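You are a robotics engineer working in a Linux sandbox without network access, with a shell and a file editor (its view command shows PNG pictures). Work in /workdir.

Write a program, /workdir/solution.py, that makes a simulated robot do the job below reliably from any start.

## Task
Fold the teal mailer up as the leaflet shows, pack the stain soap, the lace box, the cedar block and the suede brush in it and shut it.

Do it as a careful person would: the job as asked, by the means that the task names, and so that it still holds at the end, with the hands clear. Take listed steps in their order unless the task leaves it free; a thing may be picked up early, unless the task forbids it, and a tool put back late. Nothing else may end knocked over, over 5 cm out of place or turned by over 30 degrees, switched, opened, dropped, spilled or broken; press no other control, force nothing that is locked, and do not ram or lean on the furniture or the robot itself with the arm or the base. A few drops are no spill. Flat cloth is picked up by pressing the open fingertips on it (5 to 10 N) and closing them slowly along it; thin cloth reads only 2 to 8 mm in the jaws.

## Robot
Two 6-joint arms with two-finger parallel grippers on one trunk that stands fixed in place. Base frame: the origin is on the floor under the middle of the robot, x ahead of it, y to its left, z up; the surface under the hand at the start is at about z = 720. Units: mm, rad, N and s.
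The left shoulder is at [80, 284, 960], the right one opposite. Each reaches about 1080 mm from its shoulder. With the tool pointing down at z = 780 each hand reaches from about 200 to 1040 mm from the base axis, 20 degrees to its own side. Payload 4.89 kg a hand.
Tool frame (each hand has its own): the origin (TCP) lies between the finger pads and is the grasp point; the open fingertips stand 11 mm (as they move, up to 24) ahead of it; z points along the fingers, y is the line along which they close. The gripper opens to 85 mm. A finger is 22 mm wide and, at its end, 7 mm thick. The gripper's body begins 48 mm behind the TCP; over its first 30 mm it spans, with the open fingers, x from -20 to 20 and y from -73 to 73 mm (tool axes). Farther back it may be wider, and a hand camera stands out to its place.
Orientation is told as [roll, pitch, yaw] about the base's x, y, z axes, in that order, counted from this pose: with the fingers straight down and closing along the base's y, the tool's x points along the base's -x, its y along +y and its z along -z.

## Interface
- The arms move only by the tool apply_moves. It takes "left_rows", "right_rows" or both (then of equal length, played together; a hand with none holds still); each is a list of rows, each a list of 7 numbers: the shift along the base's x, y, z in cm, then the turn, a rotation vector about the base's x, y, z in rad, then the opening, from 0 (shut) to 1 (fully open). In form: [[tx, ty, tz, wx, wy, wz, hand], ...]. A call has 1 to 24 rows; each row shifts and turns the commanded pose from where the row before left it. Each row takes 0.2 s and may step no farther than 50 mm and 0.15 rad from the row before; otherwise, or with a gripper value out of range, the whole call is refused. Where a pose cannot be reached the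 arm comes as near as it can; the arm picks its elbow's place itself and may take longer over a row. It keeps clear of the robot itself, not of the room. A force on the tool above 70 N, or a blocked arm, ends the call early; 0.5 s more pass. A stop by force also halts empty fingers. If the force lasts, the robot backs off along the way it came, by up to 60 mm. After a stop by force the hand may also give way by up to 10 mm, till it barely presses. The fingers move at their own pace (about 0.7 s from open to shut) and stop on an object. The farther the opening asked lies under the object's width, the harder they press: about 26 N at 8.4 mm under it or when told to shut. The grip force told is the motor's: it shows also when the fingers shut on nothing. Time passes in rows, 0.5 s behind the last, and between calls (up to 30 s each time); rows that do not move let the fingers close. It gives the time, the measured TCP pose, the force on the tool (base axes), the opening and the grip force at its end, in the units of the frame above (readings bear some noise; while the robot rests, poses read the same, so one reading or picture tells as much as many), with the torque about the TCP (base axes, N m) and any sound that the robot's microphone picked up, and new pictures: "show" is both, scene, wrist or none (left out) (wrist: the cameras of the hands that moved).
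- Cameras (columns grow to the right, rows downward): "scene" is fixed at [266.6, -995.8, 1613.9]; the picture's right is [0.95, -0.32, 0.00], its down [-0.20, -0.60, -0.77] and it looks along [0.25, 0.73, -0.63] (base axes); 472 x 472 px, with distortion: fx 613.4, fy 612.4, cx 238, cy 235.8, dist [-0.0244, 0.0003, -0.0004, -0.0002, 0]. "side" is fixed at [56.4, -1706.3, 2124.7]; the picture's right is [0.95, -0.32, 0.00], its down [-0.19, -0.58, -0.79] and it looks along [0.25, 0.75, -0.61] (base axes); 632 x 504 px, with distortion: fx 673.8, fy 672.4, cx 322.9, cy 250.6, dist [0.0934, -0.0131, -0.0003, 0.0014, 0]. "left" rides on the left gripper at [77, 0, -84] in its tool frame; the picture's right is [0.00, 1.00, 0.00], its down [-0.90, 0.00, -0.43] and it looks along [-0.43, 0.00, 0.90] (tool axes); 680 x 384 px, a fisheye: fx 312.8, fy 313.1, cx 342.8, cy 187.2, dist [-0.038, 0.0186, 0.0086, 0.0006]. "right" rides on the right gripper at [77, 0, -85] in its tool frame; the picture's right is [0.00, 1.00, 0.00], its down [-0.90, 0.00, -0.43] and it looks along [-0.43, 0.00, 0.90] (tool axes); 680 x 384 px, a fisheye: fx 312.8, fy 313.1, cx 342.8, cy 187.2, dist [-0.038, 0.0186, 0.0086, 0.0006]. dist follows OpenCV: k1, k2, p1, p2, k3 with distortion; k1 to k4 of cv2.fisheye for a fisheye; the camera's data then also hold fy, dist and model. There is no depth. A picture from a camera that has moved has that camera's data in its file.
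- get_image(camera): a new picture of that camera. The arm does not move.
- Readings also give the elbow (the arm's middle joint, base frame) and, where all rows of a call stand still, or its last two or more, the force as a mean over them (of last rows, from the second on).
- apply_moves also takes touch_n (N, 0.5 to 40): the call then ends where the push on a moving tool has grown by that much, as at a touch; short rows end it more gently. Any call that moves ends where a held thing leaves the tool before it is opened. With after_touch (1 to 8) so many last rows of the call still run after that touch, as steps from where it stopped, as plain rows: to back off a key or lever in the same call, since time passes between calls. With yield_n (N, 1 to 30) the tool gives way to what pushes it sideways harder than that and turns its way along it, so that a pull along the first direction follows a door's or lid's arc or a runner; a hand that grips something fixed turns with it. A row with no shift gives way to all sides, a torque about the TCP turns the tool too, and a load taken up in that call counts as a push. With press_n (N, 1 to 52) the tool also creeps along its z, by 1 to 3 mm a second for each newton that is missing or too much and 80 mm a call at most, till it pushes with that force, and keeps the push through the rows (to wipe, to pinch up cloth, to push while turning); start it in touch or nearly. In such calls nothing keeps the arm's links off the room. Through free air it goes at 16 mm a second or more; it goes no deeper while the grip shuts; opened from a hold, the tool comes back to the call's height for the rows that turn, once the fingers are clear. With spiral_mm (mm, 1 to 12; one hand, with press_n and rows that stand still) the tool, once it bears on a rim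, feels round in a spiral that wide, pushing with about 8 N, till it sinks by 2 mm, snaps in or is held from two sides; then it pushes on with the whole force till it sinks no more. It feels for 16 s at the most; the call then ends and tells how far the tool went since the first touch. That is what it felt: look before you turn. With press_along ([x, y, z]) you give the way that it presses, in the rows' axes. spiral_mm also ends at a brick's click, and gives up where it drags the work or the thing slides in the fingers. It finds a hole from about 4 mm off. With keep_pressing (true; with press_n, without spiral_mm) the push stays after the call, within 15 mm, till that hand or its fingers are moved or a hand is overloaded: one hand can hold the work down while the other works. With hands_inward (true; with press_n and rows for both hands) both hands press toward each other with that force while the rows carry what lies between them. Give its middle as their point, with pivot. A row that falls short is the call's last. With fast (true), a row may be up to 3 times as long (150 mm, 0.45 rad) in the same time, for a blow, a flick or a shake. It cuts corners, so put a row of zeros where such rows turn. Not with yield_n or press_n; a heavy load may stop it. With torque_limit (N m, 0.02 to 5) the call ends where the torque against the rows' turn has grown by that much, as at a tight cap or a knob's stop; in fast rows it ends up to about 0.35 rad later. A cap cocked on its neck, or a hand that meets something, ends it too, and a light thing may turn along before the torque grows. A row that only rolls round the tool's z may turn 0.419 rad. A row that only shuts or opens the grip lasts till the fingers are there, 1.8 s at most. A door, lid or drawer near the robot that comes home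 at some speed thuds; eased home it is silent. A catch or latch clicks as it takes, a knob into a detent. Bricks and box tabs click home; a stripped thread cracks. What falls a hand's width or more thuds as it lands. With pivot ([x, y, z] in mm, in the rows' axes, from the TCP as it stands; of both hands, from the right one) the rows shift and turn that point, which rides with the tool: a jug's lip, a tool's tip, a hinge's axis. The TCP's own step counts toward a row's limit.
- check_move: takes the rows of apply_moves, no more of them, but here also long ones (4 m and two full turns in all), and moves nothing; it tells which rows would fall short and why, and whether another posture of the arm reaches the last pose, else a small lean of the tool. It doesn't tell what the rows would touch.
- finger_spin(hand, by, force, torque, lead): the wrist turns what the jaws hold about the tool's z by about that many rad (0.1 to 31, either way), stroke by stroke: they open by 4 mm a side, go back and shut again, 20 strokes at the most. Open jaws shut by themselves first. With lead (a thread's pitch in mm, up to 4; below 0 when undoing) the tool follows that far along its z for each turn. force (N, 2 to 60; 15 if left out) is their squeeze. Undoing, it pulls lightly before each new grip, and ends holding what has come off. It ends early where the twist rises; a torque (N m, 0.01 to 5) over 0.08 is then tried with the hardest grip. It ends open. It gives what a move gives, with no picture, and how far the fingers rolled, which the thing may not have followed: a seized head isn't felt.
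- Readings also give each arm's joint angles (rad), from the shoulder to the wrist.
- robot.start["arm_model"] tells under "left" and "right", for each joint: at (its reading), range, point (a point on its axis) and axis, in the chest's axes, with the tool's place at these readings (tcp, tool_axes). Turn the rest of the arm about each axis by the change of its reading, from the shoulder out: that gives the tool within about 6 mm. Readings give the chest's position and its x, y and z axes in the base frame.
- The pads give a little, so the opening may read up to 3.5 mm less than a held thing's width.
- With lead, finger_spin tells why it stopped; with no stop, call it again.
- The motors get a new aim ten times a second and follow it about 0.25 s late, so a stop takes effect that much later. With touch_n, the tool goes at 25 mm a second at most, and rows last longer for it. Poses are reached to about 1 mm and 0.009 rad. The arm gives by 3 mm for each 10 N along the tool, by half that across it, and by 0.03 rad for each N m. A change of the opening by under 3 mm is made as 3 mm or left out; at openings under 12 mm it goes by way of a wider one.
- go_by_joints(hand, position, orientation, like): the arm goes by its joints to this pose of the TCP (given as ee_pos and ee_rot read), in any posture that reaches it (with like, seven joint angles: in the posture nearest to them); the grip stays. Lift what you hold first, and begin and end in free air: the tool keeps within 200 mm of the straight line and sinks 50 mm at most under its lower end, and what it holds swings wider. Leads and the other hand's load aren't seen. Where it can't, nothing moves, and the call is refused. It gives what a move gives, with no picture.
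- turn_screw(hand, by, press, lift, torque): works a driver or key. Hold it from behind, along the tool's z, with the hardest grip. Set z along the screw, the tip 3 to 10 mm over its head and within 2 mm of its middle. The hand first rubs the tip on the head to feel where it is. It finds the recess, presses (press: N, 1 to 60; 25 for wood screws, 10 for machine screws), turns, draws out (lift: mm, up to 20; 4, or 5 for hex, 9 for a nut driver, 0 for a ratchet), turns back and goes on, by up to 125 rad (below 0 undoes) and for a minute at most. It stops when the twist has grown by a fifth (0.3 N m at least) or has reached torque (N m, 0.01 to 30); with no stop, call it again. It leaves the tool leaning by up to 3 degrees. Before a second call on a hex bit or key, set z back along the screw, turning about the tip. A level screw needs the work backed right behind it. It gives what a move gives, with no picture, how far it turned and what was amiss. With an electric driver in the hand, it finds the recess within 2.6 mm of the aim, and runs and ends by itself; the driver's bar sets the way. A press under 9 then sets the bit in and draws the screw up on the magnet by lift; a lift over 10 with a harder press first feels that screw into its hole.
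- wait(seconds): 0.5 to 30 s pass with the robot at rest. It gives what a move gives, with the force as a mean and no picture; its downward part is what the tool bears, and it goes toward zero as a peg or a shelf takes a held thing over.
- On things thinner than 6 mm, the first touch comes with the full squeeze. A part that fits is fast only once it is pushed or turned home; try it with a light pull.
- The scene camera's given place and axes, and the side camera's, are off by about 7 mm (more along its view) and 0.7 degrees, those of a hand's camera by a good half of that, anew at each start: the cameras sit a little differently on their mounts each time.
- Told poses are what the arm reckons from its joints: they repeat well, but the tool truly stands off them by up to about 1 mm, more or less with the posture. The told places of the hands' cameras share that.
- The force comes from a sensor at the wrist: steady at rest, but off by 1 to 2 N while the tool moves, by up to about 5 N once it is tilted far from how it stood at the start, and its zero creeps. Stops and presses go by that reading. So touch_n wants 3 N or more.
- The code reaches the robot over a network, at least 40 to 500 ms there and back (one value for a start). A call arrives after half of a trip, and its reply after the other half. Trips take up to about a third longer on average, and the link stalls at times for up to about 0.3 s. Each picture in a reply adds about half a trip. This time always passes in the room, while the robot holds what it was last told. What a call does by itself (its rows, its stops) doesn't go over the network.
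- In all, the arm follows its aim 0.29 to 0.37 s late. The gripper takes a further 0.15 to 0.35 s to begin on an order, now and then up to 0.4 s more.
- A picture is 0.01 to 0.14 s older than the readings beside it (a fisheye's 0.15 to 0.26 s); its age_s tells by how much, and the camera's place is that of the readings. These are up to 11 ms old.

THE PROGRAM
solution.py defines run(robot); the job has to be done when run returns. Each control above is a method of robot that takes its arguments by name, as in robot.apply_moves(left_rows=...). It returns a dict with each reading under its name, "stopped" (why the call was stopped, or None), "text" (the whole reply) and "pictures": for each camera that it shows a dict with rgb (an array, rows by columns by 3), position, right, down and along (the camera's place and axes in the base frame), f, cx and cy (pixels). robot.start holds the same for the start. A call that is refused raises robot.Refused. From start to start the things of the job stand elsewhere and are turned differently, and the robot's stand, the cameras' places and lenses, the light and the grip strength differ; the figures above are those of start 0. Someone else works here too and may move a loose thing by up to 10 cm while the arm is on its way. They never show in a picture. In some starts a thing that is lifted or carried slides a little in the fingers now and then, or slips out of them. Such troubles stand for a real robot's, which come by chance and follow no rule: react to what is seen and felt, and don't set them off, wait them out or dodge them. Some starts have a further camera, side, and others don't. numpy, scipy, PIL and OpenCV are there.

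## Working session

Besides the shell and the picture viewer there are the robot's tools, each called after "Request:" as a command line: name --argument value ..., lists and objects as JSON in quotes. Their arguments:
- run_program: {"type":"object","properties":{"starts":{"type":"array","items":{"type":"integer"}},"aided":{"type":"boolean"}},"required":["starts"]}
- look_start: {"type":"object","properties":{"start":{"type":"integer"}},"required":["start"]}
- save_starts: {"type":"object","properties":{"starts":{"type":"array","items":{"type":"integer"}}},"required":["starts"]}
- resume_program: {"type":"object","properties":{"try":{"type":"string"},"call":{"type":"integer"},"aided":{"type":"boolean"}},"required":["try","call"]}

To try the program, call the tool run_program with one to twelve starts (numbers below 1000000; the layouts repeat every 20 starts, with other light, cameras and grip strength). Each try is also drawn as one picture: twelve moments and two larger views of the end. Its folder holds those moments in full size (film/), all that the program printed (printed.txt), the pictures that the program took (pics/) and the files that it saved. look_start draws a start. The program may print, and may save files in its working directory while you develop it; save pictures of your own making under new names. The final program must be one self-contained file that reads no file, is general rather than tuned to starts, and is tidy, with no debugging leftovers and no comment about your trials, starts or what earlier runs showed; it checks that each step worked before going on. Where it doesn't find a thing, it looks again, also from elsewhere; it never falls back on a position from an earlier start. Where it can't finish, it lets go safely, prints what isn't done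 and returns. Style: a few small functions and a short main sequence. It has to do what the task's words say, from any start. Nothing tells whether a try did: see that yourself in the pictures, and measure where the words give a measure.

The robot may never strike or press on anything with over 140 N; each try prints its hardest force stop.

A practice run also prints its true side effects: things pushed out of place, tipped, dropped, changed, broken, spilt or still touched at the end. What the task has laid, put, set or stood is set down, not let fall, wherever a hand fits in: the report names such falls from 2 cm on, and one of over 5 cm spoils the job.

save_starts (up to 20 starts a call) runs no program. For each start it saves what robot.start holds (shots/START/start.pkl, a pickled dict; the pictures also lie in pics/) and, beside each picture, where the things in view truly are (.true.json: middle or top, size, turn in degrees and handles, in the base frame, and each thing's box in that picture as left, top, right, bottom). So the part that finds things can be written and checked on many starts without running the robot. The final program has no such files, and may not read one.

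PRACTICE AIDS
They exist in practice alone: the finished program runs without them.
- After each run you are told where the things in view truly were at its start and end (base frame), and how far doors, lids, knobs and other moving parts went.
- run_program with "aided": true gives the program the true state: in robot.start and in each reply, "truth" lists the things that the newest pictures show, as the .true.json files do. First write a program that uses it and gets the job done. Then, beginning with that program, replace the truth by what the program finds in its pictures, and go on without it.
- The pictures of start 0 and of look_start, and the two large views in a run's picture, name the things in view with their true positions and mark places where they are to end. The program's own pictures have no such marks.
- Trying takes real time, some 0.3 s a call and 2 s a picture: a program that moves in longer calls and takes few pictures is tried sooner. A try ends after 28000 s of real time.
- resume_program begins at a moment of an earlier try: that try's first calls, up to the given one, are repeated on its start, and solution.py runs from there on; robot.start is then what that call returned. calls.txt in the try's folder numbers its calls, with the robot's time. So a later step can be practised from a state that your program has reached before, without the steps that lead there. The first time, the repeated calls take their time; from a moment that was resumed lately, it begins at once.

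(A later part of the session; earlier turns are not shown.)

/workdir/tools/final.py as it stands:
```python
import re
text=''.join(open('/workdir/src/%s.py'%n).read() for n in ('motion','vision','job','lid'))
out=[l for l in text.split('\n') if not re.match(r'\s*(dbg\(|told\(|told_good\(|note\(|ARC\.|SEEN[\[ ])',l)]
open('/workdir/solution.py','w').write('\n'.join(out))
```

```bash
cd /workdir && W=210 ./lg 070 301 | awk '/raised/{f=1} f'
```

```text
 raised t=365 |l [-122 25 78] F[0 -1 1] g56 |r [30 -2 7] F[-2 -3 37] g21 |box [1.5 2.3] 0.5 BW=81 FW=73 LBE=90 LFE=89 LIW=34 LOW=90 LWT=6
 call24 t=372 |l [-82 24 48] F[5 -3 22] g34 |r [30 -2 7] F[-2 -2 36] g20 
 call3 t=374 |l [-83 24 48] F[1 -2 3] g32 |r [31 -2 8] F[2 -1 9] g20 |box [0.5 2.3] -0.5 BW=81 FW=74 LBE=90 LFE=90 LIW=112 LOW=90 LWT=16
 call4 t=375 |l [-84 25 48] F[1 0 -1] g32 |r [31 -1 7] F[-1 -3 43] g21 
 call6 t=378 |l [-85 25 44] F[18 -3 19] g30 |r [31 -1 7] F[-2 -3 42] g21 
 roll t=378 |l [-85 25 44] F[18 -3 19] g30 |r [31 -1 7] F[-2 -3 42] g21 |box [0.5 2.3] -0.5 BW=81 FW=76 LBE=90 LFE=89 LIW=116 LOW=90 LWT=20
 call7 t=382 |l [-81 25 47] F[3 -2 0] g45 |r [31 -1 7] F[-1 -3 43] g21 
 call14 t=385 |l [-81 25 47] F[2 -2 1] g45 |r [30 -60 13] F[-1 1 1] g3 
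 call1 t=386 |l [-81 25 47] F[1 -2 1] g45 |r [30 -61 12] F[1 -1 3] g3 
 call6 t=388 |l [-81 25 47] F[2 0 0] g45 |r [30 -60 12] F[-4 -7 46] g3 
 call1 t=389 |l [-81 25 47] F[2 -1 1] g45 |r [30 -60 12] F[-3 -6 37] g3 
 call1 t=390 |l [-81 25 47] F[2 -1 1] g45 |r [30 -60 12] F[-3 -6 34] g3 
 call6 t=393 |l [-91 25 34] F[4 -1 1] g19 |r [30 -60 12] F[-3 0 2] g3 |box [0.5 1.3] 0.5 BW=81 FW=90 LBE=90 LFE=90 LIW=123 LOW=90 LWT=37
 call3 t=395 |l [-90 25 34] F[4 -1 0] g19 |r [30 -60 12] F[-4 -1 26] g3 
 call1 t=396 |l [-92 24 33] F[5 -2 2] g19 |r [30 -60 12] F[-3 -1 27] g3 
 roll braced t=396 |l [-92 24 33] F[5 -2 2] g19 |r [30 -60 12] F[-3 -1 27] g3 |box [0.5 1.3] 0.5 BW=81 FW=90 LBE=90 LFE=90 LIW=124 LOW=90 LWT=39
 call6 t=399 |l [-93 32 34] F[8 -4 1] g13 |r [30 -59 12] F[-5 0 27] g3 
 call8 t=401 |l [-94 33 19] F[4 -3 19] g12 |r [30 -59 12] F[-4 1 25] g3 
 call1 t=402 |l [-93 33 18] F[5 -1 22] g12 |r [30 -59 12] F[-4 1 26] g3 
 call1 t=403 |l [-93 32 17] F[5 -1 22] g12 |r [30 -59 12] F[-4 1 26] g3 
 call1 t=404 |l [-94 33 17] F[4 -1 24] g12 |r [30 -59 12] F[-4 1 25] g3 
 palm t=404 |l [-94 33 17] F[4 -1 24] g12 |r [30 -59 12] F[-4 1 25] g3 
 call2 t=406 |l [-95 33 17] F[3 7 24] g9 |r [30 -60 12] F[-5 1 25] g3 
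 call1 t=407 |l [-95 33 17] F[4 -2 24] g9 |r [30 -60 12] F[-6 3 20] g3 
 call1 t=408 |l [-94 33 17] F[3 3 27] g9 |r [30 -59 12] F[-3 1 25] g3 
 call1 t=409 |l [-94 33 16] F[0 -1 35] g9 |r [30 -59 12] F[-3 0 24] g3 
 call1 t=410 |l [-94 33 16] F[1 2 40] g10 |r [30 -59 12] F[-1 0 24] g3 CLICK
 NOTE t=410 heard: click, click
 seat t=410 |l [-94 33 16] F[1 2 40] g10 |r [30 -59 12] F[-1 0 24] g3 CLICK
 call3 t=413 |l [-95 34 29] F[3 -2 -1] g14 |r [30 -60 12] F[-3 -1 25] g3 
 call8 t=416 |l [-94 33 16] F[4 -2 22] g14 |r [30 -60 12] F[-3 0 23] g3 
 call1 t=417 |l [-93 33 16] F[4 -1 26] g14 |r [30 -60 12] F[-3 0 24] g3 
 call1 t=418 |l [-93 32 15] F[3 -1 33] g14 |r [30 -60 12] F[-3 0 24] g3 
 call1 t=419 |l [-93 32 15] F[3 -1 33] g14 |r [30 -60 12] F[-2 0 24] g3 
 palm t=419 |l [-93 32 15] F[3 -1 33] g14 |r [30 -60 12] F[-2 0 24] g3 
 call8 t=422 |l [-95 -15 124] F[0 -1 -1] g26 |r [30 -60 12] F[-3 0 24] g3 
 call4 t=426 |l [-95 -15 124] F[1 0 0] g26 |r [62 -61 80] F[0 0 1] g15 
 call9 t=429 |l [-176 -62 259] F[1 0 0] g85 |r [163 -77 260] F[-1 0 0] g85 
look#1 t=430 n=199 at [475 -158] -88 err [0.3 1 ] 0.6 moved [1 0] LOW=90/90 LIW=88/90
```

```bash
cd /workdir && python3 tools/final.py && python3 -m py_compile solution.py && wc solution.py && awk 'length>120' solution.py | wc -l && grep -n -i -E "dbg|told|Dropper|truth|open\(|imwrite|pickle" solution.py; diff final_b.py solution.py
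```

```text
 1166  7538 58418 solution.py
0
885:        """Looks for a good. A brush with its bristles down can be told from the table only from afar."""
471c471
<                 gap = min(OPEN, gap + 12) if gap > asked + 2.5 else asked
---
>                 gap = min(OPEN, gap + 12) if gap > asked + 2.5 or asked == 0 else asked
721a722,723
>         if self.box.origin[0] < 420:
>             self.slide_to(470, self.box.origin[1])
758a761,764
>         if hands.tip_height(side) > 39:
>             hands.go(side, *roll[:-5:-1], step=4)
>             self.brace(-side)
>             hands.go(side, *roll[-3:], step=4)
761a768,776
> 
>     def brace(self, side):
>         """Pins the mailer with the front wall pinched upright: leaning out, it lifts its ear, which jams the roll."""
>         def pinch(gap, v=-61):
>             return self.box.pose([side * 30, v, 8], gap, side * 90, side * 27 * U)
> 
>         self.hands.go(side, self.hands.shifted(side, 80 * Z), above(pinch(50, -68), 80), above(pinch(50, -68), 6),
>                       *[above(pinch(0), 6)] * 3)
>         self.pin(side, pinch(0), 30)
```

```bash
cd /workdir && cat solution.py | head -520
```

```text
"""Folds the teal mailer, packs the four goods in it and shuts it.

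One hand pins the card while the other folds a panel. After each step a hinged model of the
blank is fitted to the hand cameras' pictures, and a step that did not take is done again.
"""
import re
from collections import namedtuple
from contextlib import suppress
from functools import partial

import cv2
import numpy as np
from scipy.optimize import least_squares
from scipy.spatial.transform import Rotation

LEFT, RIGHT = -1, 1
NAME = {LEFT: "left", RIGHT: "right"}
U, V, Z = np.eye(3)
DOWN = np.diag([-1.0, 1.0, -1.0])
OPEN = 85.0
TABLE, BOARD = 720.0, 729.0
WOOD = np.float32([0.68, 0.55, 0.40])
# The jaws close by `squeeze` under a good's width (the lace box is a light carton), with their
# tips `clearance` over its base. Its slot in the mailer keeps the longer goods clear of the wings.
Good = namedtuple("Good", "length width squeeze clearance slot")
GOODS = {"stain soap": Good(72, 42, 5, 6, (38, 28)), "lace box": Good(70, 40, 3, 6, (37, -26)),
         "cedar block": Good(70, 40, 5, 6, (-38, -26)), "suede brush": Good(75, 30, 5, 2, (-40, 31))}
WELL_SEEN = 80  # edge points a picture that agree with the model of the mailer
LID_HINGE = np.array([0, 62.5, 59.7])
LEFT_ARM_FOOT = np.array([60, 420, TABLE])


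class Failed(Exception):
    """A step that cannot be finished."""


# Geometry and motion

def turn(axis, degrees):
    return Rotation.from_rotvec(np.radians(degrees) * np.asarray(axis, float)).as_matrix()


def polar(first, second, degrees):
    """The unit vector that lies so many degrees from the first towards the second."""
    return first * np.cos(np.radians(degrees)) + second * np.sin(np.radians(degrees))


def finger_reach(gap):
    """How far the fingertips stand ahead of the TCP at this opening."""
    return np.sqrt(57.5 ** 2 - (gap / 2 - 5.5) ** 2) - 33


class Frame:
    """A place and heading on the table: for the mailer u runs along it, v to the lid, z up."""

    def __init__(self, origin, yaw):
        self.origin, self.yaw, self.axes = np.array(origin, float), yaw, turn(Z, yaw)

    def world(self, point):
        return self.origin + np.asarray(point) @ self.axes.T

    def local(self, point):
        return (np.asarray(point) - self.origin) @ self.axes

    def pose(self, tip, gap=0.0, yaw=0.0, lean=0 * U, pad=0 * U):
        """A hand pose with the fingertips' middle, or the tip of the pad on side `pad`, at `tip`.

        At yaw 0 the fingers close along u. The hand's body leans towards `lean` (degrees)."""
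        axes = turn(np.cross(Z, lean), 1) @ turn(Z, 90 + yaw) @ DOWN
        offset = axes @ [0, np.sign(axes[:, 1] @ pad) * gap / 2, finger_reach(gap)]
        return self.world(tip - offset), self.axes @ axes, gap


def above(pose, height):
    return pose[0] + height * Z, pose[1], pose[2]


def chain(start, out, *links):
    """The end of a row of panels, each given as (length, fold angle), that lay flat along `out`."""
    angles = np.cumsum([angle for _, angle in links])
    return start + sum(length * polar(out, Z, angle) for (length, _), angle in zip(links, angles))


def between(*keys, count=6):
    """Evenly spread steps from each key to the next."""
    return np.vstack([keys[0]] + [np.linspace(a, b, count + 1)[1:] for a, b in zip(keys, keys[1:])])


def lid_axes(angle):
    """Along the lid and towards its inside, with the lid tipped so far forward from upright."""
    return polar(Z, -V, angle), polar(Z, -V, angle + 90)


def tilt_at(place):
    """How far the left hand has to lean along a good for its wrist to keep 305 mm from the arm's foot."""
    u, v, _ = -place.local(LEFT_ARM_FOOT)
    return np.sign(u) * np.clip((np.sqrt(max(0, 305 ** 2 - v ** 2)) - abs(u)) / 4, 0, 30)


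class Hands:
    """Moves both hands through lists of poses (TCP, axes, opening)."""

    def __init__(self, robot):
        self.robot, self.reply, self.clicks = robot, robot.start, 0
        self.aim = {side: self.pose(side) for side in NAME}

    def read(self, side, what):
        return np.array(self.reply[f"{NAME[side]}_{what}"], float)

    def pose(self, side):
        axes = Rotation.from_euler("xyz", self.read(side, "ee_rot")).as_matrix() @ DOWN
        return self.read(side, "ee_pos"), axes, float(np.clip(self.read(side, "finger_gap"), 0, OPEN))

    def tip_height(self, side):
        position, axes, gap = self.pose(side)
        return position[2] + finger_reach(gap) * axes[2, 2] - TABLE

    def force(self, side):
        return self.read(side, "contact_force")

    def rows(self, ways, step):
        """Cuts the ways into rows, short ones where a hand sinks to the table, and tells each row's leg."""
        rows, legs = {side: [] for side in ways}, []
        for leg in range(max(map(len, ways.values()), default=0)):
            steps, count = {}, 1
            for side, way in ways.items():
                (p0, r0, g0), (p1, r1, g1) = self.aim[side], way[min(leg, len(way) - 1)]
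                swing, sink = Rotation.from_matrix(r1 @ r0.T).as_rotvec(), (p0 - p1)[2] * (p1[2] < TABLE + 110)
                steps[side], self.aim[side] = (p1 - p0, swing, g0, g1), (p1, r1, g1)
                needed = max(np.linalg.norm(p1 - p0) / step, np.linalg.norm(swing) / 0.145, sink / 12)
                count = max(count, 1 + int(needed))
            legs += [leg] * count
            for side, (d, w, g0, g1) in steps.items():
                rows[side] += [[*(d / count / 10).tolist(), *(w / count).tolist(), float(g / OPEN)]
                               for g in np.linspace(g0, g1, count + 1)[1:]]
        return rows, legs

    def move(self, ways, step=45.0, patience=8, **options):
        """Plays the hands' ways together. True if a touch ended them.

        It goes on after stops that only tell of a thing let go or of a jolt on the other hand."""
        (rows, legs), done = self.rows(ways, step), 0
        while done < len(legs):
            batch = {NAME[side] + "_rows": rows[side][done:done + 24] for side in ways}
            self.reply = self.robot.apply_moves(**batch, **options)
            self.clicks += self.reply["text"].count("click")
            why = self.reply["stopped"]
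            short = re.search(r"row (\d+):.*short by ([\d.]+) mm", self.reply["text"])
            if not why and (not short or float(short.group(2)) < 3):
                done += int(short.group(1)) if short else 24
                continue
            self.recover(ways, why)
            if why and "as was asked" in why:
                return True
            harmless = ["left the tool"] + [f"({NAME[side]} hand)" for side in NAME if side not in ways]
            if not (why and patience and any(words in why for words in harmless)):
                raise Failed(why or "a place is out of reach")
            leg = legs[done + int(re.search(r"row (\d+)", why).group(1)) - 1]
            rest = {side: way[min(leg, len(way) - 1):] for side, way in ways.items()}
            return self.move(rest, step, patience - 1, **options)
        return False

    def askew(self, side):
        return np.abs(self.pose(side)[1] - self.aim[side][1]).max() > 0.025

    def settle(self, *sides):
        """Takes the measured poses as the hands' aims."""
        self.aim.update({side: (*self.pose(side)[:2], self.aim[side][2]) for side in sides})

    def recover(self, moving, stopped):
        """A stop makes both hands aim where they are: the one that held still takes up its push again."""
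        wanted = dict(self.aim)
        self.settle(*(NAME if stopped else moving))
        for side in NAME:
            if side not in moving and np.linalg.norm(wanted[side][0] - self.aim[side][0]) > 2.5:
                self.go(side, wanted[side], step=4)

    def go(self, side, *poses, **options):
        return self.move({side: poses}, **options)

    def shifted(self, side, shift, gap=None):
        position, axes, opening = self.aim[side]
        return position + shift, axes, opening if gap is None else gap

    def push(self, side, zero, *loads):
        """Moves a hand on until it pushes with each load (way, newtons). False if it meets nothing."""
        for _ in range(10):
            missing = [newtons + (self.force(side) - zero) @ way for way, newtons in loads]
            if all(abs(lack) < 1.2 + 0.04 * newtons for lack, (_, newtons) in zip(missing, loads)):
                return True
            shift = sum(way * np.clip(0.3 * lack, -3, 3) for lack, (way, _) in zip(missing, loads))
            self.go(side, self.shifted(side, shift))
        return False

    def wait(self, seconds):
        self.reply = self.robot.wait(seconds=seconds)


# Seeing

def strip(u0, u1, v0, v1):
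    return [(u0, v0), (u1, v0), (u1, v1), (u0, v1)]


def border(corners):
    """Closely spaced points round a flat shape."""
    corners = np.c_[corners, np.zeros(len(corners))]
    return np.vstack([np.linspace(a, b, 1 + int(np.linalg.norm(b - a) / 6), endpoint=False)
                      for a, b in zip(corners, np.roll(corners, -1, 0))])


def blank():
    """The flat mailer's panels: name -> (parent, point on its crease, way out from the crease, outline)."""
    panels = {"floor": (None, 0 * U, V, strip(-98.2, 98.2, -61.5, 61.5)),
              "front": ("floor", -61.5 * V, -V, strip(-95, 95, -119, -61.5)),
              "back": ("floor", 61.5 * V, V, strip(-95, 95, 61.5, 119.7)),
              "lid": ("back", 119.7 * V, V, strip(-87, 87, 119.7, 239.3)),
              "tuck": ("lid", 239.3 * V, V, [(-82, 239.3), (82, 239.3), (82, 272), (77, 284), (65, 290),
                                             (-65, 290), (-77, 284), (-82, 272)])}
    ear = np.array([(95, 65.1), (148, 65.1), (151, 67), (151, 102), (127, 115), (95, 118)])
    wing = [(87, 122), (97, 125), (107, 132), (116, 142), (124, 153), (130, 164), (134, 172), (134, 214), (87, 231)]
    for side in NAME:
        for name, parent, outline in (
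                ("front ear", "front", ear * [1, -1]), ("back ear", "back", ear), ("wing", "lid", wing),
                ("outer", "floor", strip(98.3, 156.7, -61.5, 61.5)),
                ("top", (side, "outer"), strip(156.7, 163.4, -58, 58)),
                ("inner", (side, "top"), [(163.4, -58), (218, -55), (218, 55), (163.4, 58)])):
            panels[side, name] = parent, side * outline[0][0] * U, side * U, np.multiply(outline, [side, 1])
    return {name: (*crease, border(corners)) for name, (*crease, corners) in panels.items()}


PANELS = blank()
TABLE_TOP = border(strip(250, 950, -550, 580)) + TABLE * Z


def outlines(box, folds):
    """Each panel's outline and normal in the room, with the creases folded by these angles."""
    places = {None: (box.axes, box.world(1.5 * Z))}
    for name, (parent, point, out, _) in PANELS.items():
        axes, origin = places[parent]
        folded = axes @ turn(np.cross(out, Z), folds.get(name, 0))
        places[name] = folded, origin + (axes - folded) @ point
    return [(places[name][1] + panel[3] @ places[name][0].T, places[name][0][:, 2]) for name, panel in PANELS.items()]


def sample(image, pixels):
    flat = pixels.reshape(-1, pixels.shape[-2], 2).astype(np.float32)
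    return cv2.remap(image, flat, None, cv2.INTER_LINEAR).reshape(pixels.shape[:-1])


class View:
    """A picture from a hand's camera, whose mounting `error` is a shift (mm) and a turn (degrees)."""

    def __init__(self, picture, error):
        self.camera, self.error = picture, error
        rgb = cv2.GaussianBlur(picture["rgb"].astype(np.float32) / 255, (0, 0), 0.7)
        hue, saturation, value = cv2.split(cv2.cvtColor(rgb, cv2.COLOR_RGB2HSV))
        table = self.silhouette([self.project(TABLE_TOP)]) > 0
        wood = table & (hue > 20) & (hue < 50) & (saturation > 0.2) & (value > 0.2)
        if wood.mean() > 0.05:
            rgb *= WOOD / np.median(rgb[wood], axis=0)
        self.hue, self.saturation, self.value = cv2.split(cv2.cvtColor(rgb, cv2.COLOR_RGB2HSV))
        self.tint = rgb @ np.float32([-1, 0.5, 0.5])
        self.teal = (self.hue > 160) & (self.hue < 198) & (self.saturation > 0.25) & (self.tint > 0.04)
        self.warm = (self.hue < 70) & (self.saturation > 0.12) & (self.value > 0.2)
        self.evidence = self.teal.astype(np.float32) - self.warm

    def project(self, points):
        camera = self.camera
        axes = np.array([camera["right"], camera["down"], camera["along"]])
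        seen = ((points - camera["position"]) @ axes.T - self.error[:3]) @ turn(self.error[3:], 1)
        radius = np.hypot(seen[..., 0], seen[..., 1]) + 1e-9
        angle = np.minimum(np.arctan2(radius, seen[..., 2]), 1.5)
        bent = angle * np.polyval([*camera["dist"][::-1], 1], angle ** 2)
        return seen[..., :2] * (bent / radius)[..., None] * [camera["f"], camera["fy"]] + [camera["cx"], camera["cy"]]

    def faces(self, panels):
        """Where the outlines of the panels' nearer faces lie in the picture."""
        return [self.project(outline + 1.5 * normal * np.sign((self.camera["position"] - outline[0]) @ normal))
                for outline, normal in panels]

    def silhouette(self, faces):
        mask = np.zeros(self.camera["rgb"].shape[:2], np.uint8)
        for face in faces:
            cv2.fillPoly(mask, [np.round(8 * face).astype(np.int32)], 1, shift=3)
        return mask

    def edges(self, panels, reach):
        """The silhouette's points that have a step from card to table within reach: indices, steps, normals."""
        faces = self.faces(panels)
        points, mask = np.vstack(faces), self.silhouette(faces)
        normals = np.vstack([np.roll(face, 1, 0) - np.roll(face, -1, 0) for face in faces])[:, ::-1] * [1, -1]
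        normals /= np.linalg.norm(normals, axis=1, keepdims=True) + 1e-9
        normals *= sample(mask, points - 2 * normals)[:, None] - 1.0 * sample(mask, points + 2 * normals)[:, None]
        steps = np.arange(-reach, reach + 0.1, 0.5)

        def probe(image, beyond):
            return sample(image, points[:, None] + (steps[:, None] + beyond) * normals[:, None])

        fall = np.maximum(probe(self.tint, -0.5) - probe(self.tint, 0.5), 0)
        for beyond in -3, 3, 7:
            fall *= probe(self.evidence, beyond) * np.sign(beyond) < -0.5
        nearest = steps[np.argmax(fall / (1 + (steps / reach) ** 2), axis=1)]
        fall *= abs(steps - nearest[:, None]) <= 2
        found = np.flatnonzero(fall.sum(1) > 0.05)
        offsets = fall[found] @ steps / fall[found].sum(1)
        return found, points[found] + offsets[:, None] * normals[found], normals[found]

    def plan(self, image, centre, half, pitch):
        """The image as seen from above on the level of `centre`: x runs along its rows."""
        span = np.arange(-half, half, pitch)
        return sample(np.float32(image), self.project(centre + span[:, None] * U + span[:, None, None] * V))


def search(views, box, folds, reach, swing):
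    """The place, within reach (mm) and swing (degrees) of the given one, that covers the most card."""
    panels = outlines(Frame(0 * U, 0), folds)
    points = np.vstack([0.85 * outline + 0.15 * outline.mean(0) for outline, _ in panels])[::6]
    while reach > 5:
        span, best = np.linspace(-reach, reach, 19), []
        origins = box.origin + (span[:, None, None] * U + span[:, None] * V).reshape(-1, 1, 3)
        for yaw in box.yaw + np.linspace(-swing, swing, 11 + 2 * int(swing / 12)):
            spots = origins + points @ turn(Z, yaw).T
            scores = sum(sample(view.evidence, view.project(spots)).sum(1) for view in views)
            best.append((scores.max(), yaw, *origins[scores.argmax(), 0]))
        _, yaw, *origin = max(best)
        box, reach, swing = Frame(origin, yaw), reach / 4, min(swing / 3, 15)
    return box


def agreement(views, box, folds):
    """How well the folded model covers the card, and only the card, in the pictures."""
    panels = outlines(box, folds)
    return sum((view.evidence * view.silhouette(view.faces(panels))).sum() for view in views)


def refine(views, box, folds, free, errors=()):
    """Fits the place, the free creases and any cameras' errors to the card's edges.

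    Gives the place, the folds and how many edge points a picture agree with them."""
    def model(x):
        for error, values in zip(errors, x[3 + len(free):].reshape(-1, 6)):
            error[:] = values
        changed = {crease: folds[crease] + change for crease, change in zip(free, x[3:])}
        return Frame(box.origin + [*x[:2], 0], box.yaw + x[2]), {**folds, **changed}

    def misfit(x):
        panels = outlines(*model(x))
        return np.concatenate([((np.vstack(view.faces(panels))[found] - steps) * normals).sum(1)
                               for view, (found, steps, normals) in zip(views, matches)])

    def cost(x):
        off = misfit(x) * 5 / reach
        return np.r_[np.sign(off) * np.sqrt(np.log1p(off ** 2)), x / spread]

    spread = np.array([30, 30, 10] + [5] * len(free) + [1, 1, 1.5, 0.1, 0.1, 0.1] * len(errors))
    x = np.zeros(len(spread))
    for reach in (14, 7, 3):
        matches = [view.edges(outlines(*model(x)), reach) for view in views]
        x = least_squares(cost, x, x_scale=spread, max_nfev=8).x
    return *model(x), (abs(misfit(x)) < 1.2).sum() / len(views)


def locate(views, box, folds, loose=(), unsure=()):
    """The mailer's place and folds that fit the pictures best, starting from what is believed."""
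    def likeliest(place, guess, crease):
        angles = guess[crease] + np.arange(-120, 121, 10)
        return max(angles[abs(angles - 35) < 68],
                   key=lambda a: agreement(views, place, {**guess, crease: a}) - 4 * abs(a - guess[crease]))

    def fitted(place):
        guess = dict(folds)
        for crease in unsure:
            guess[crease] = likeliest(place, guess, crease)
        return refine(views, place, guess, [crease for crease in PANELS if crease in (*loose, *unsure)])

    fits = [fitted(box), fitted(search(views, box, folds, 120, 30))]
    if max(fit[2] for fit in fits) < 1.5 * WELL_SEEN:
        fits += [fitted(search(views, Frame(box.origin, yaw), folds, 280, 45)) for yaw in (0, 90, 180, 270)]
    return max(fits, key=lambda fit: fit[2])


def cues(view, good):
    """Maps of the pixels that look like the good, each with the size of its patch: near by, in glare, from afar."""
    hue, saturation = (view.hue + 60) % 360 - 60, view.saturation
    if good == "stain soap":
        return [((hue > 43) & (hue < 70) & (saturation > 0.3), 75, 44),
                ((hue > 48) & (hue < 75) & (view.value > 0.6), 75, 44)]
    if good == "lace box":
        return [((hue < 10) & (saturation > 0.1) & (view.value > 0.2), 73, 42)]
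    if good == "cedar block":
        return [((hue > 9) & (hue < 25) & (saturation > 0.25), 72, 42)]
    if good == "overturned brush":
        wood = (abs(hue - 34) < 14) & (saturation > 0.15) & (view.value > 0.4)
        pale = 5 * np.log(view.value * (1 - saturation / 2) + 1e-3)
        return [(np.where(wood, pale, np.median(pale[wood])), 73, 28)]
    # The brush is known by bristles darker than all around, and on the mailer's floor by its wood.
    card = (abs(hue - 178) < 28) & (saturation > 0.45)
    other_goods = ((abs(hue + 9) < 21) | (abs(hue - 65) < 18)) & (saturation > 0.55)
    coloured = cv2.dilate(cv2.erode(np.uint8(card | other_goods), np.ones((3, 3))), np.ones((7, 7)))
    value = cv2.morphologyEx(np.where(coloured, 0.35, view.value), cv2.MORPH_OPEN, np.ones((3, 3)))
    shade = value / (cv2.morphologyEx(value, cv2.MORPH_CLOSE, np.ones((61, 61))) + 1e-3)
    wood = (hue > 25) & (hue < 43) & (saturation > 0.2) & (view.value > 0.16)
    wood = cv2.morphologyEx(np.uint8(wood), cv2.MORPH_CLOSE, np.ones((9, 9)))
    return [(np.clip(2 - shade / black, 0, 1), 62, 22) for black in (0.19, 0.3)] + [(wood, 73, 28)]


def find_good(views, good, centre, half):
    """The frame, within `half` mm of the centre, of an oblong of the good's colour and size, or None."""
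    pitch, found = 1 + half // 250, []
    for view, cue, *size in [(view, *cue) for view in views for cue in cues(view, good)]:
        length, width, rim = [2 * int(mm / pitch / 2) + 1 for mm in (*size, 4)]
        plan = view.plan(cue, centre, half + 40, pitch)
        span = pitch * np.arange(len(plan)) - half - 40
        away = np.hypot(span, span[:, None]) / half
        for yaw in range(-135, 45, 3):
            turned = cv2.warpAffine(plan, cv2.getRotationMatrix2D((len(plan) / 2,) * 2, yaw, 1), plan.shape)
            ends, flanks = cv2.blur(turned, (rim, width)), cv2.blur(turned, (length, rim))
            beside = [np.roll(band, way * ((extent + rim) // 2 + 1), axis) for way in (-1, 1)
                      for band, extent, axis in ((ends, length, 1), (flanks, width, 0))]
            score = (cv2.blur(turned, (length, width)) - np.max(beside, 0) - 0.15 * away ** 2) * (away < 1)
            row, column = np.unravel_index(score.argmax(), score.shape)
            found.append((score.max(), yaw, span[column], span[row]))
    score, yaw, u, v = max(found)
    return Frame(Frame(centre, yaw).world([u, v, 0]), yaw) if score > 0.35 else None


def slid_by(view, good, top):
    """How far a held good lies off the middle of the jaws. Both its ends must agree, as shade can hide either."""
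    (cue, length, _), along = cues(view, good)[0], np.arange(-65, 65)
    spots = top.world(along[:, None, None] * U + np.arange(-9, 10)[:, None] * V)
    covered = along[sample(np.float32(cue), view.project(spots)).mean(1) > 0.3]
    return np.median([0, covered[0] + 44, covered[-1] - length / 2 - 1.5]) if len(covered) else 0


def leaflet_foot(views, box):
    """How far ahead the leaflet begins, judged by its teal drawings."""
    foot = np.inf
    for view in views:
        card = cv2.dilate(view.silhouette(view.faces(outlines(box, {}))), np.ones((15, 15)))
        plan = view.plan(view.teal & (card == 0), box.origin + 450 * U, 330, 4)
        columns = np.flatnonzero(cv2.erode(plan, np.ones((3, 3))).max(0) > 0.5)
        foot = min([foot, *(box.origin[0] + 95 + 4 * columns[:1])])
    return foot


# The job

class Bench:
    """The hands, their cameras, and what is known of the mailer and the goods."""

    def __init__(self, robot):
        self.hands, self.attempt = Hands(robot), 0
        self.errors = {side: np.zeros(6) for side in NAME}
        self.box, self.folds, self.goods, self.leaflet_x = None, dict.fromkeys(PANELS, 0), {}, None
        self.loose = {"front", "back", "lid", "tuck"}

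    def view(self, side):
        return View(self.hands.robot.get_image(camera=NAME[side])["pictures"][NAME[side]], self.errors[side])

    def pictures(self, *sides):
        self.hands.wait(0.5)
        return [self.view(side) for side in sides]

    def withdraw(self):
        """Lets go and draws each hand that is low back along its fingers."""
        ways = {}
        for side in NAME:
            (position, axes, asked), gap = self.hands.aim[side], self.hands.pose(side)[2]
            if position[2] < TABLE + 130:
                gap = min(OPEN, gap + 12) if gap > asked + 2.5 or asked == 0 else asked
                ways[side] = [(position, axes, gap)] * 2 + [(position - 70 * axes[:, 2] + 15 * Z, axes, gap)]
        with suppress(Failed):
            self.hands.move(ways)

    def lookouts(self, shift=0 * U):
        """Pictures of the mailer from both sides."""
        x, y, _ = self.box.world(85 * V) - 85 * U
        stand, tip = Frame([max(x, 400), y, TABLE], -90), shift - 70 * V + 260 * Z
        self.withdraw()
        with suppress(Failed):
            self.hands.move({side: [stand.pose(tip + side * 170 * U, OPEN, side * 65, side * 10 * U)] for side in NAME})
        views = self.pictures(*NAME)
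        self.hands.settle(*filter(self.hands.askew, NAME))
        return views

    def stand_aside(self, side, *ys):
        """Takes an idle hand out of the way of work at these places."""
        y = -side * (max(-side * y for y in ys) + 330)
        self.hands.go(side, Frame([380, y, TABLE], -90).pose(260 * Z, OPEN, side * 65, side * 10 * U))

    def overlook(self, x, y, height):
        """Pictures of the table from high above."""
        self.hands.move({side: [Frame([x, 0, TABLE], -90).pose([side * y, 0, height], OPEN)] for side in NAME})
        return self.pictures(*NAME)

    def survey(self):
        """Finds the flat mailer, the goods and the leaflet, and gauges the cameras on the mailer."""
        views = []
        for place in (430, 230, 420), (540, 260, 380), (380, 170, 480):
            views += self.overlook(*place)
            self.box, _, fit = locate(views, Frame([500, -70, TABLE], -90), self.folds)
            for good in GOODS:
                others = [place.origin for place in self.goods.values() if place]
                around = (np.mean(others, 0), 240) if others else (np.array([560, 300, BOARD + 17]), 400)
                self.goods[good] = find_good(views, good, *around)
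            if fit > WELL_SEEN and all(self.goods.values()):
                break
        else:
            raise Failed("the mailer and the goods are not all to be seen")
        near = self.lookouts(150 * V - 30 * Z) + self.lookouts()
        box = locate(near, self.box, self.folds)[0]
        unmoved = np.linalg.norm(box.origin - self.box.origin) < 12
        self.box = refine(near + views * int(unmoved), box, self.folds, [], list(self.errors.values()))[0]
        self.leaflet_x = leaflet_foot(views + near, self.box)

    def look(self, *unsure):
        """Finds the mailer anew, and the angles of the creases that are in doubt."""
        views = []
        for shift in 0 * U, 60 * V + 50 * Z, -40 * V + 90 * Z:
```

```bash
cd /workdir && sed -n 520,1166p solution.py | head -330
```

```text
        for shift in 0 * U, 60 * V + 50 * Z, -40 * V + 90 * Z:
            views += self.lookouts(shift)
            box, folds, fit = locate(views, self.box, self.folds, self.loose, unsure)
            if fit > WELL_SEEN:
                self.box, self.folds = box, folds
                return
        raise Failed("the mailer is not to be seen")

    def fold(self, action, expected, *arguments):
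        """Does a step until the creases are seen to stand at about the expected angles."""
        for self.attempt in range(7):
            try:
                action(*arguments)
                self.folds.update(expected)
            except Failed as trouble:
                print(f"{action.__name__}: {trouble}")
            self.look(*expected)
            if all(self.folds[crease] > angle - 12 for crease, angle in expected.items()):
                self.folds.update({crease: angle for crease, angle in expected.items() if crease not in self.loose})
                return
        raise Failed(f"the step '{action.__name__.replace('_', ' ')}' does not work")


class Tray(Bench):
    """The steps that fold the flat mailer into an open tray."""

    def floor_grip(self, side, u=30, v=-3):
        """A hold on the floor that leaves the other side free."""
        return Frame(self.box.world(side * u * U + v * V), -90).pose(8 * Z, 20, side * 90, side * 27 * U)

    def onto(self, grip):
        """The way down to a hold on the floor: from the front, as the lid may overhang it."""
        return [(grip[0] + self.box.axes @ [0, -25, 90], *grip[1:]), above(grip, 6)]

    def pin(self, side, pose, newtons):
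        """Presses the mailer on the table with the fingertips."""
        hands = self.hands
        hands.go(side, above(pose, 5))
        zero = hands.force(side)
        hands.go(side, above(pose, -0.27 * newtons), step=2.5)
        if not hands.push(side, zero, (-Z, newtons)):
            raise Failed("no hold on the mailer")

    def peel(self, side, grip, hinge, out, length, start, newtons=21, end=55):
        """Butts the shut fingers on the edge of a panel, `start` degrees off the table, and lifts it by friction."""
        hands, box = self.hands, self.box
        outward, start = box.axes @ out, start * (start > 6)

        def finger(reach, height, angle=0):
            tip = hinge * [1, 1, 0] + height * Z + (12 if out[1] else 8) * out + reach * polar(out, Z, angle)
            return box.pose(tip, 0, 0, -2 * out)

        def place(pose):
            return (pose[0] - finger(0, 0)[0]) @ np.c_[outward, Z]

        hands.move({side: [finger(length + 8, 90), finger(length + 8, 4)], -side: self.onto(grip)})
        zero, edge = hands.force(side), length * np.cos(np.radians(start))
        on_table = hands.go(side, finger(length + 8, -4), step=1, touch_n=3)
        low = place(hands.aim[side])[1] - 0.7 if on_table else (-3, 0.8)[self.attempt % 2]
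        self.pin(-side, grip, 45 if out[1] else 38)
        hands.go(side, finger(length + 8, low), finger(edge - 2, low), step=2.5)
        hands.push(side, zero, (-outward, newtons), *[(-Z, 2.5)] * on_table)
        if (hands.force(side) - zero) @ outward < newtons / 2:
            raise Failed("the fingers missed the panel's edge")
        if out[1]:
            box = self.box = Frame(box.origin + (place(hands.pose(side))[0] - edge) * outward, box.yaw)
        reach, low = place(hands.aim[side])
        radius, low = reach / np.cos(np.radians(start)), low - reach * np.tan(np.radians(start))
        feed = 1.1
        for angles in np.array_split(np.linspace(start + 1, end, 36), 6):
            radii = radius - feed * np.linspace(0.5, 1, len(angles))
            hands.go(side, *[finger(r, low, angle) for r, angle in zip(radii, angles)])
            thrust = (hands.force(side) - zero) @ polar(outward, Z, angles[-1])
            if thrust < 2:
                raise Failed("the panel slipped off the fingers")
            radius, feed = radii[-1], np.clip(0.2 * (newtons - thrust) + 0.2, -1, 2)
        hands.go(side, finger(length + 3, 0, end - 7), finger(length + 16 + 8 * abs(out[0]), 0, 32), step=15)

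    def crease(self, side, way, inward):
        """Pushes a wall over as far as it goes and lets the crease set."""
        hands, zero = self.hands, self.hands.force(side)
        hands.go(side, *way)
        over = self.box.axes @ polar(inward, -Z, 47)
        for _ in range(3):
            if (zero - hands.force(side)) @ over < 6.5:
                hands.go(side, hands.shifted(side, 2 * over))
        hands.wait(10)

    def free_hand(self):
        """The hand on whose side the front wall lies, else the left."""
        return RIGHT if np.cos(np.radians(self.box.yaw)) > 0.57 else LEFT

    def front_wall(self):
        """Peels the front wall off the table and creases it."""
        hands, side = self.hands, self.free_hand()
        hinge, grip = np.array([side * 21, -61.5, 1.5]), self.floor_grip(-side, -10, 38)

        def finger(point, angle):
            return self.box.pose(point - 11 * V, 0, 0, -min(15, angle / 6) * V)

        if self.folds["front"] < 22:
            self.peel(side, grip, hinge, -V, 57.5, self.folds["front"])
        else:
            hands.move({side: [finger(hinge - 65 * V + 90 * Z, 0)], -side: self.onto(grip)})
            self.pin(-side, grip, 45)
        hands.go(side, finger(hinge - 65 * V + 4 * Z, 0))
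        self.crease(side, [finger(chain(hinge, -V, (54, a)) - 18 * Z, a) for a in range(25, 86, 10)]
                    + [finger(chain(hinge, -V, (44, a), (3, -90)), a) for a in range(95, 136, 10)], V)
        hands.go(side, *[finger(chain(hinge, -V, (47, a), (3, -90)), a) for a in (120, 100, 80, 60)],
                 finger(hinge - 30 * V + 90 * Z, 0))

    def slide_to(self, x, y):
        """Takes the mailer by its front wall and slides it to a place, with its lid pointing ahead."""
        for tolerance in 15, 15, 25, 40, 60:
            shift, swing = [x, y, TABLE] - self.box.origin, (90 - self.box.yaw) % 360 - 180
            if np.linalg.norm(shift) < tolerance and abs(swing) < tolerance / 3:
                return
            side, yaw = self.free_hand(), 90 if swing > 20 else -90
            frames = [Frame(self.box.origin + part * shift, self.box.yaw + turned * swing)
                      for part, turned in between((0, 0), (0.6, 0.15), (1, 1), count=3)]

            def pinch(frame, gap):
                return frame.pose(-62 * V + 28 * Z, gap, yaw)

            with suppress(Failed):
                self.stand_aside(-side, self.box.origin[1], y)
                self.hands.go(side, above(pinch(self.box, 50), 90), pinch(self.box, 50), *[pinch(self.box, 0)] * 2)
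                self.box = frames[-1]
                self.hands.go(side, *[pinch(frame, 0) for frame in frames], step=20)
            self.hands.go(side, *[self.hands.shifted(side, 0, 40)] * 3)
            self.look()
        raise Failed("the mailer cannot be slid into place")

    def lift_lid(self):
        """Peels the tuck flap off the table and lifts lid and back wall by it."""
        hands, hinge = self.hands, np.array([0, 61.5, 1.5])

        def finger(point, lean=10):
            return self.box.pose(point + 11 * V, 0, 0, lean * V + 10 * U)

        if self.folds["back"] < 10 and self.folds["tuck"] < 20:
            self.peel(RIGHT, self.floor_grip(LEFT, 40, 165), hinge + 177.8 * V, V, 50.7, self.folds["tuck"])
            self.folds["tuck"] = 23
            hands.go(LEFT, hands.shifted(LEFT, 90 * Z))
        else:
            hands.go(RIGHT, finger(hinge + 231 * V + 150 * Z))
        grip = self.flap_grip()
        hands.move({LEFT: [above(grip, 80), above(grip, 6)], RIGHT: [finger(hinge + 231 * V + 4 * Z)]})
        self.pin(LEFT, grip, 35)
        way = []
        for wall, lid, tuck in between((0, 0, 28), (4, 4, 36), (30, 8, 32), (70, 10, 30), (112, 10, 30), count=4):
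            edge = chain(hinge, V, (58.2, wall), (119.6, lid), (50.7, tuck))
            way.append(finger(edge - 20 * polar(V, Z, max(90, wall + lid + tuck)), min(25, 10 + wall / 4)))
        hands.go(RIGHT, *way, step=20)
        hands.wait(2)
        hands.go(RIGHT, finger(hinge - 90 * V + 265 * Z, 20))

    def flap_grip(self):
        """A hold on the flat left side wall, out of the lid's way."""
        return self.box.pose(-178 * U + 7 * Z, OPEN, -90, -22 * U)

    def back_wall(self):
        """Creases the raised back wall from behind, under the lid."""
        hands, box, hinge = self.hands, self.box, np.array([20, 61.5, 1.5])

        def finger(point, lean):
            return box.pose(point + 7 * V, 0, 90, lean * V + 10 * U)

        grip = self.flap_grip()
        hands.move({LEFT: [above(grip, 80), above(grip, 6)], RIGHT: [finger(hinge + 215 * V - 20 * U + 255 * Z, 8)]})
        self.pin(LEFT, grip, 35)
        hands.go(RIGHT, finger(hinge + 215 * V - 20 * U + 100 * Z, 8), finger(hinge + 100 * V + 45 * Z, 50))
        way = [finger(chain(hinge, V, (46, a), (4, -90)) - 5 * V + 3 * Z, 50) for a in range(34, 139, 8)]
        self.crease(RIGHT, way, -V)
        hands.go(RIGHT, *way[:2:-2], finger(hinge + 80 * V + 40 * U + 70 * Z, 45),
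                 box.pose(200 * U + 100 * V + 120 * Z, 0, 90, 20 * U))

    def ears(self, side):
        """Turns both ears of a side inwards, then sets the walls that they pressed back upright."""
        hands, box = self.hands, self.box
        out, grip = side * U, self.floor_grip(-side)
        hands.move({side: [box.pose(190 * out - 40 * V + 90 * Z, 0, side * 90, 40 * out)],
                    -side: self.onto(grip)})
        self.pin(-side, grip, 20)
        for inward in V, -V:
            def finger(angle, radius=40):
                face = polar(out, inward, angle - 90)
                clear = 8 * abs(face @ U) + 7 * abs(face @ V) + 1
                tip = 95 * out - 65 * inward + radius * polar(out, inward, angle) + clear * face
                return box.pose(tip + (11 + 9 * np.sin(np.radians(angle))) * Z, 0, side * 90,
                                40 * out + 28 * max(0, face @ inward) * inward)

            way = [finger(a) for a in range(-15, 166, 15)]
            hands.go(side, finger(20, 85), finger(-10, 85), *way)
            hands.wait(2)
            hands.go(side, *way[-2:5:-2], finger(55, 60))
        back = (165, 40, 60), (165, 130, 125), (118, 130, 125), *[(118, 66, 130)] * 2, (118, 100, 130), (165, 100, 125)
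        front = (165, -105, 60), (80, -100, 42), *[(80, -70, 42)] * 2, (80, -95, 42), (150, -95, 70)
        hands.go(side, *[box.pose([side * u, v, z], 0, side * 90, 55 * out) for u, v, z in back + front])

    def side_wall(self, side):
        """Raises a side wall and rolls its inner half over the ears with one finger of the open hand."""
        if self.box.origin[0] < 420:
            self.slide_to(470, self.box.origin[1])
        hands, box = self.hands, self.box
        out, grip = side * U, self.floor_grip(-side)
        base = 98.3 * out + 1.5 * Z

        def finger(point, gap, outward, risen=1, pad=-out):
            return box.pose(point + risen * (25 * V + Z), gap, 0, outward * out - 24 * risen * V, pad)

        flap = self.folds[side, "top"] + self.folds[side, "inner"]
        lifted = flap + self.folds[side, "outer"]
        if lifted < 25:
            self.peel(side, grip, base + 61.7 * out, out, 58, lifted, 12, 62)
        else:
            hands.move({side: [finger(base + 145 * out + 90 * Z, 0, 10, 0)], -side: self.onto(grip)})
            self.pin(-side, grip, 38)
        roll = [finger(82 * out + 92 * Z, 58, 8), finger(66 * out + 88 * Z, 58, 8), finger(55 * out + 78 * Z, 62, 5)]
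        for angle, outer in zip(range(0, 76, 15), (114, 110, 104, 103, 103, 103)):
            point = 93 * out + 66 * Z + (42 - angle / 12) * polar(-out, -Z, angle)
            roll.append(finger(point, outer - point @ out, 0))
        if flap < 65:
            way = [finger(base + 142 * out + 3 * Z, 0, 22, 0)]
            keys = (0, 26, 0, 22, 14), (0, 44, 0, 38, 32), (40, 38, 15, 28, 32), (90, 38, 55, 8, 26)
            for wall, top, gap, outward, depth in between(*keys, count=5):
                # The flap's edge has to stay above the shoulder on the finger's back.
                edge = chain(base, out, (58.4, wall), (6.7, top / 5), (54.6, top * 4 / 5))
                shoulder = edge - depth * polar(out, Z, max(90 - outward, wall + top))
                tip = shoulder - 7 * polar(Z, out, outward) + 16 * polar(out, -Z, outward)
                way.append(finger(tip + max(0, 4.5 - tip[2]) * Z, gap, outward, (wall / 90) ** 2))
        else:
            # A flap that is folded over already goes between the fingers, and the outer one raises the wall.
            keys = (110, 22, OPEN, 45), (48, 30, OPEN, 45), (48, 60, OPEN, 45), (48, 90, OPEN, 40), (48, 90, 58, 27)
            way = [finger(chain(base, out, (radius, wall), (2, -90)), gap, outward, pad=out)
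                   for radius, wall, gap, outward in between(*keys, count=3)]
            roll = roll[5:]
        hands.go(side, *way, step=20 if flap > 65 else 45)
        self.folds.update({(side, "outer"): 90, (side, "top"): 92, (side, "inner"): 88})
        hands.clicks = 0
        hands.go(side, *roll, step=4)
        if hands.tip_height(side) > 39:
            hands.go(side, *roll[:-5:-1], step=4)
            self.brace(-side)
            hands.go(side, *roll[-3:], step=4)
        self.latch(side)
        self.folds.update(front=90, back=90)
        self.loose -= {"front", "back"}

    def brace(self, side):
        """Pins the mailer with the front wall pinched upright: leaning out, it lifts its ear, which jams the roll."""
        def pinch(gap, v=-61):
            return self.box.pose([side * 30, v, 8], gap, side * 90, side * 27 * U)

        self.hands.go(side, self.hands.shifted(side, 80 * Z), above(pinch(50, -68), 80), above(pinch(50, -68), 6),
                      *[above(pinch(0), 6)] * 3)
        self.pin(side, pinch(0), 30)

    def latch(self, side):
        """Bears on the rolled wall with the palm and squeezes it till both tabs click into the floor."""
        hands = self.hands

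        def straddle(z, gap=14, v=33, lean=45):
            return self.box.pose([side * 94.5, v, z], gap, 0, -lean * V)

        hands.go(side, *[straddle(31, 14, 25, 24)] * 2, straddle(33, 14, 29, 35), straddle(34), step=8)
        zero = hands.force(side)
        for newtons in 24, 34, 44, 44, 44:
            hands.go(side, straddle(26), straddle(20 - newtons / 3), step=3)
            hands.push(side, zero, (-Z, newtons))
            if hands.clicks >= 2:
                break
            with suppress(Failed):
                hands.go(side, *[hands.shifted(side, 0, 0)] * 2)
                for _ in range(16):
                    if hands.clicks < 2 and (hands.force(side) - zero)[2] < 56:
                        hands.go(side, hands.shifted(side, -1.5 * Z))
                hands.go(side, *[hands.shifted(side, 0, 14)] * 2, straddle(30))
        hands.go(side, straddle(30), straddle(30, 26), straddle(70, 26, 5, 35), straddle(125, 26, -15, 10))
        if hands.clicks < 2:
            raise Failed("the tabs did not click in")

    def fold_tray(self):
        """Folds the four walls, sliding the mailer to where it keeps clear of the leaflet and the goods."""
        goods_y = min(good.origin[1] for good in self.goods.values())
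        self.fold(self.front_wall, {"front": 80})
        self.slide_to(np.clip(self.leaflet_x - 345, 295, 540), min(goods_y - 300, -80))
        self.fold(self.lift_lid, {"back": 53})
        self.fold(self.back_wall, {"back": 80})
        self.slide_to(np.clip(self.leaflet_x - 230, 470, 540), min(goods_y - 370, -80))
        for side in RIGHT, LEFT:
            self.fold(self.ears, {(side, "front ear"): 89, (side, "back ear"): 89}, side)
        for side in LEFT, RIGHT:
            self.fold(self.side_wall, {(side, "outer"): 90, (side, "inner"): 88}, side)


class Job(Tray):
    """The steps that ready the lid, fill the tray and shut it."""

    gripping = hindered = missed = overturned = False
    tilt = 0

    def lid_angle(self):
        return self.folds["back"] + self.folds["lid"] - 90

    def hold_wall(self, side, *other_way):
        """Presses on a side wall's top, outside the lid's path, while the other hand gets ready."""
        grip = self.box.pose([side * 103, -28, 60], 36, side * 90, side * 20 * U)
        self.hands.move({side: [above(grip, 60), above(grip, 6)], -side: other_way})
        self.pin(side, grip, 35)

    def wing(self, side):
        """Folds a wing of the lid inwards, so far that it springs back to about square."""
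        hands, box, out = self.hands, self.box, side * U
        along, inside = lid_axes(self.lid_angle())
        hinge = LID_HINGE + 87 * out + 30 * along

        def finger(angle, radius=31):
            face = polar(out, inside, angle - 90)
            clear = 7 * abs(face @ U) + 7 * abs(face @ V) + 1
            return box.pose(hinge + radius * polar(out, inside, angle) + clear * face, 0, side * 90,
                            55 * out + 12 * max(0, face @ inside) * inside)

        self.hold_wall(-side, above(finger(40, 100), 40))
        way = [finger(a) for a in np.linspace(-30, 174, 15)]
        hands.go(side, finger(-20, 80), *way)
        hands.wait(3)
        hands.go(side, *way[-2:6:-2], finger(60, 60), finger(50, 100))

    def tuck_flap(self):
```

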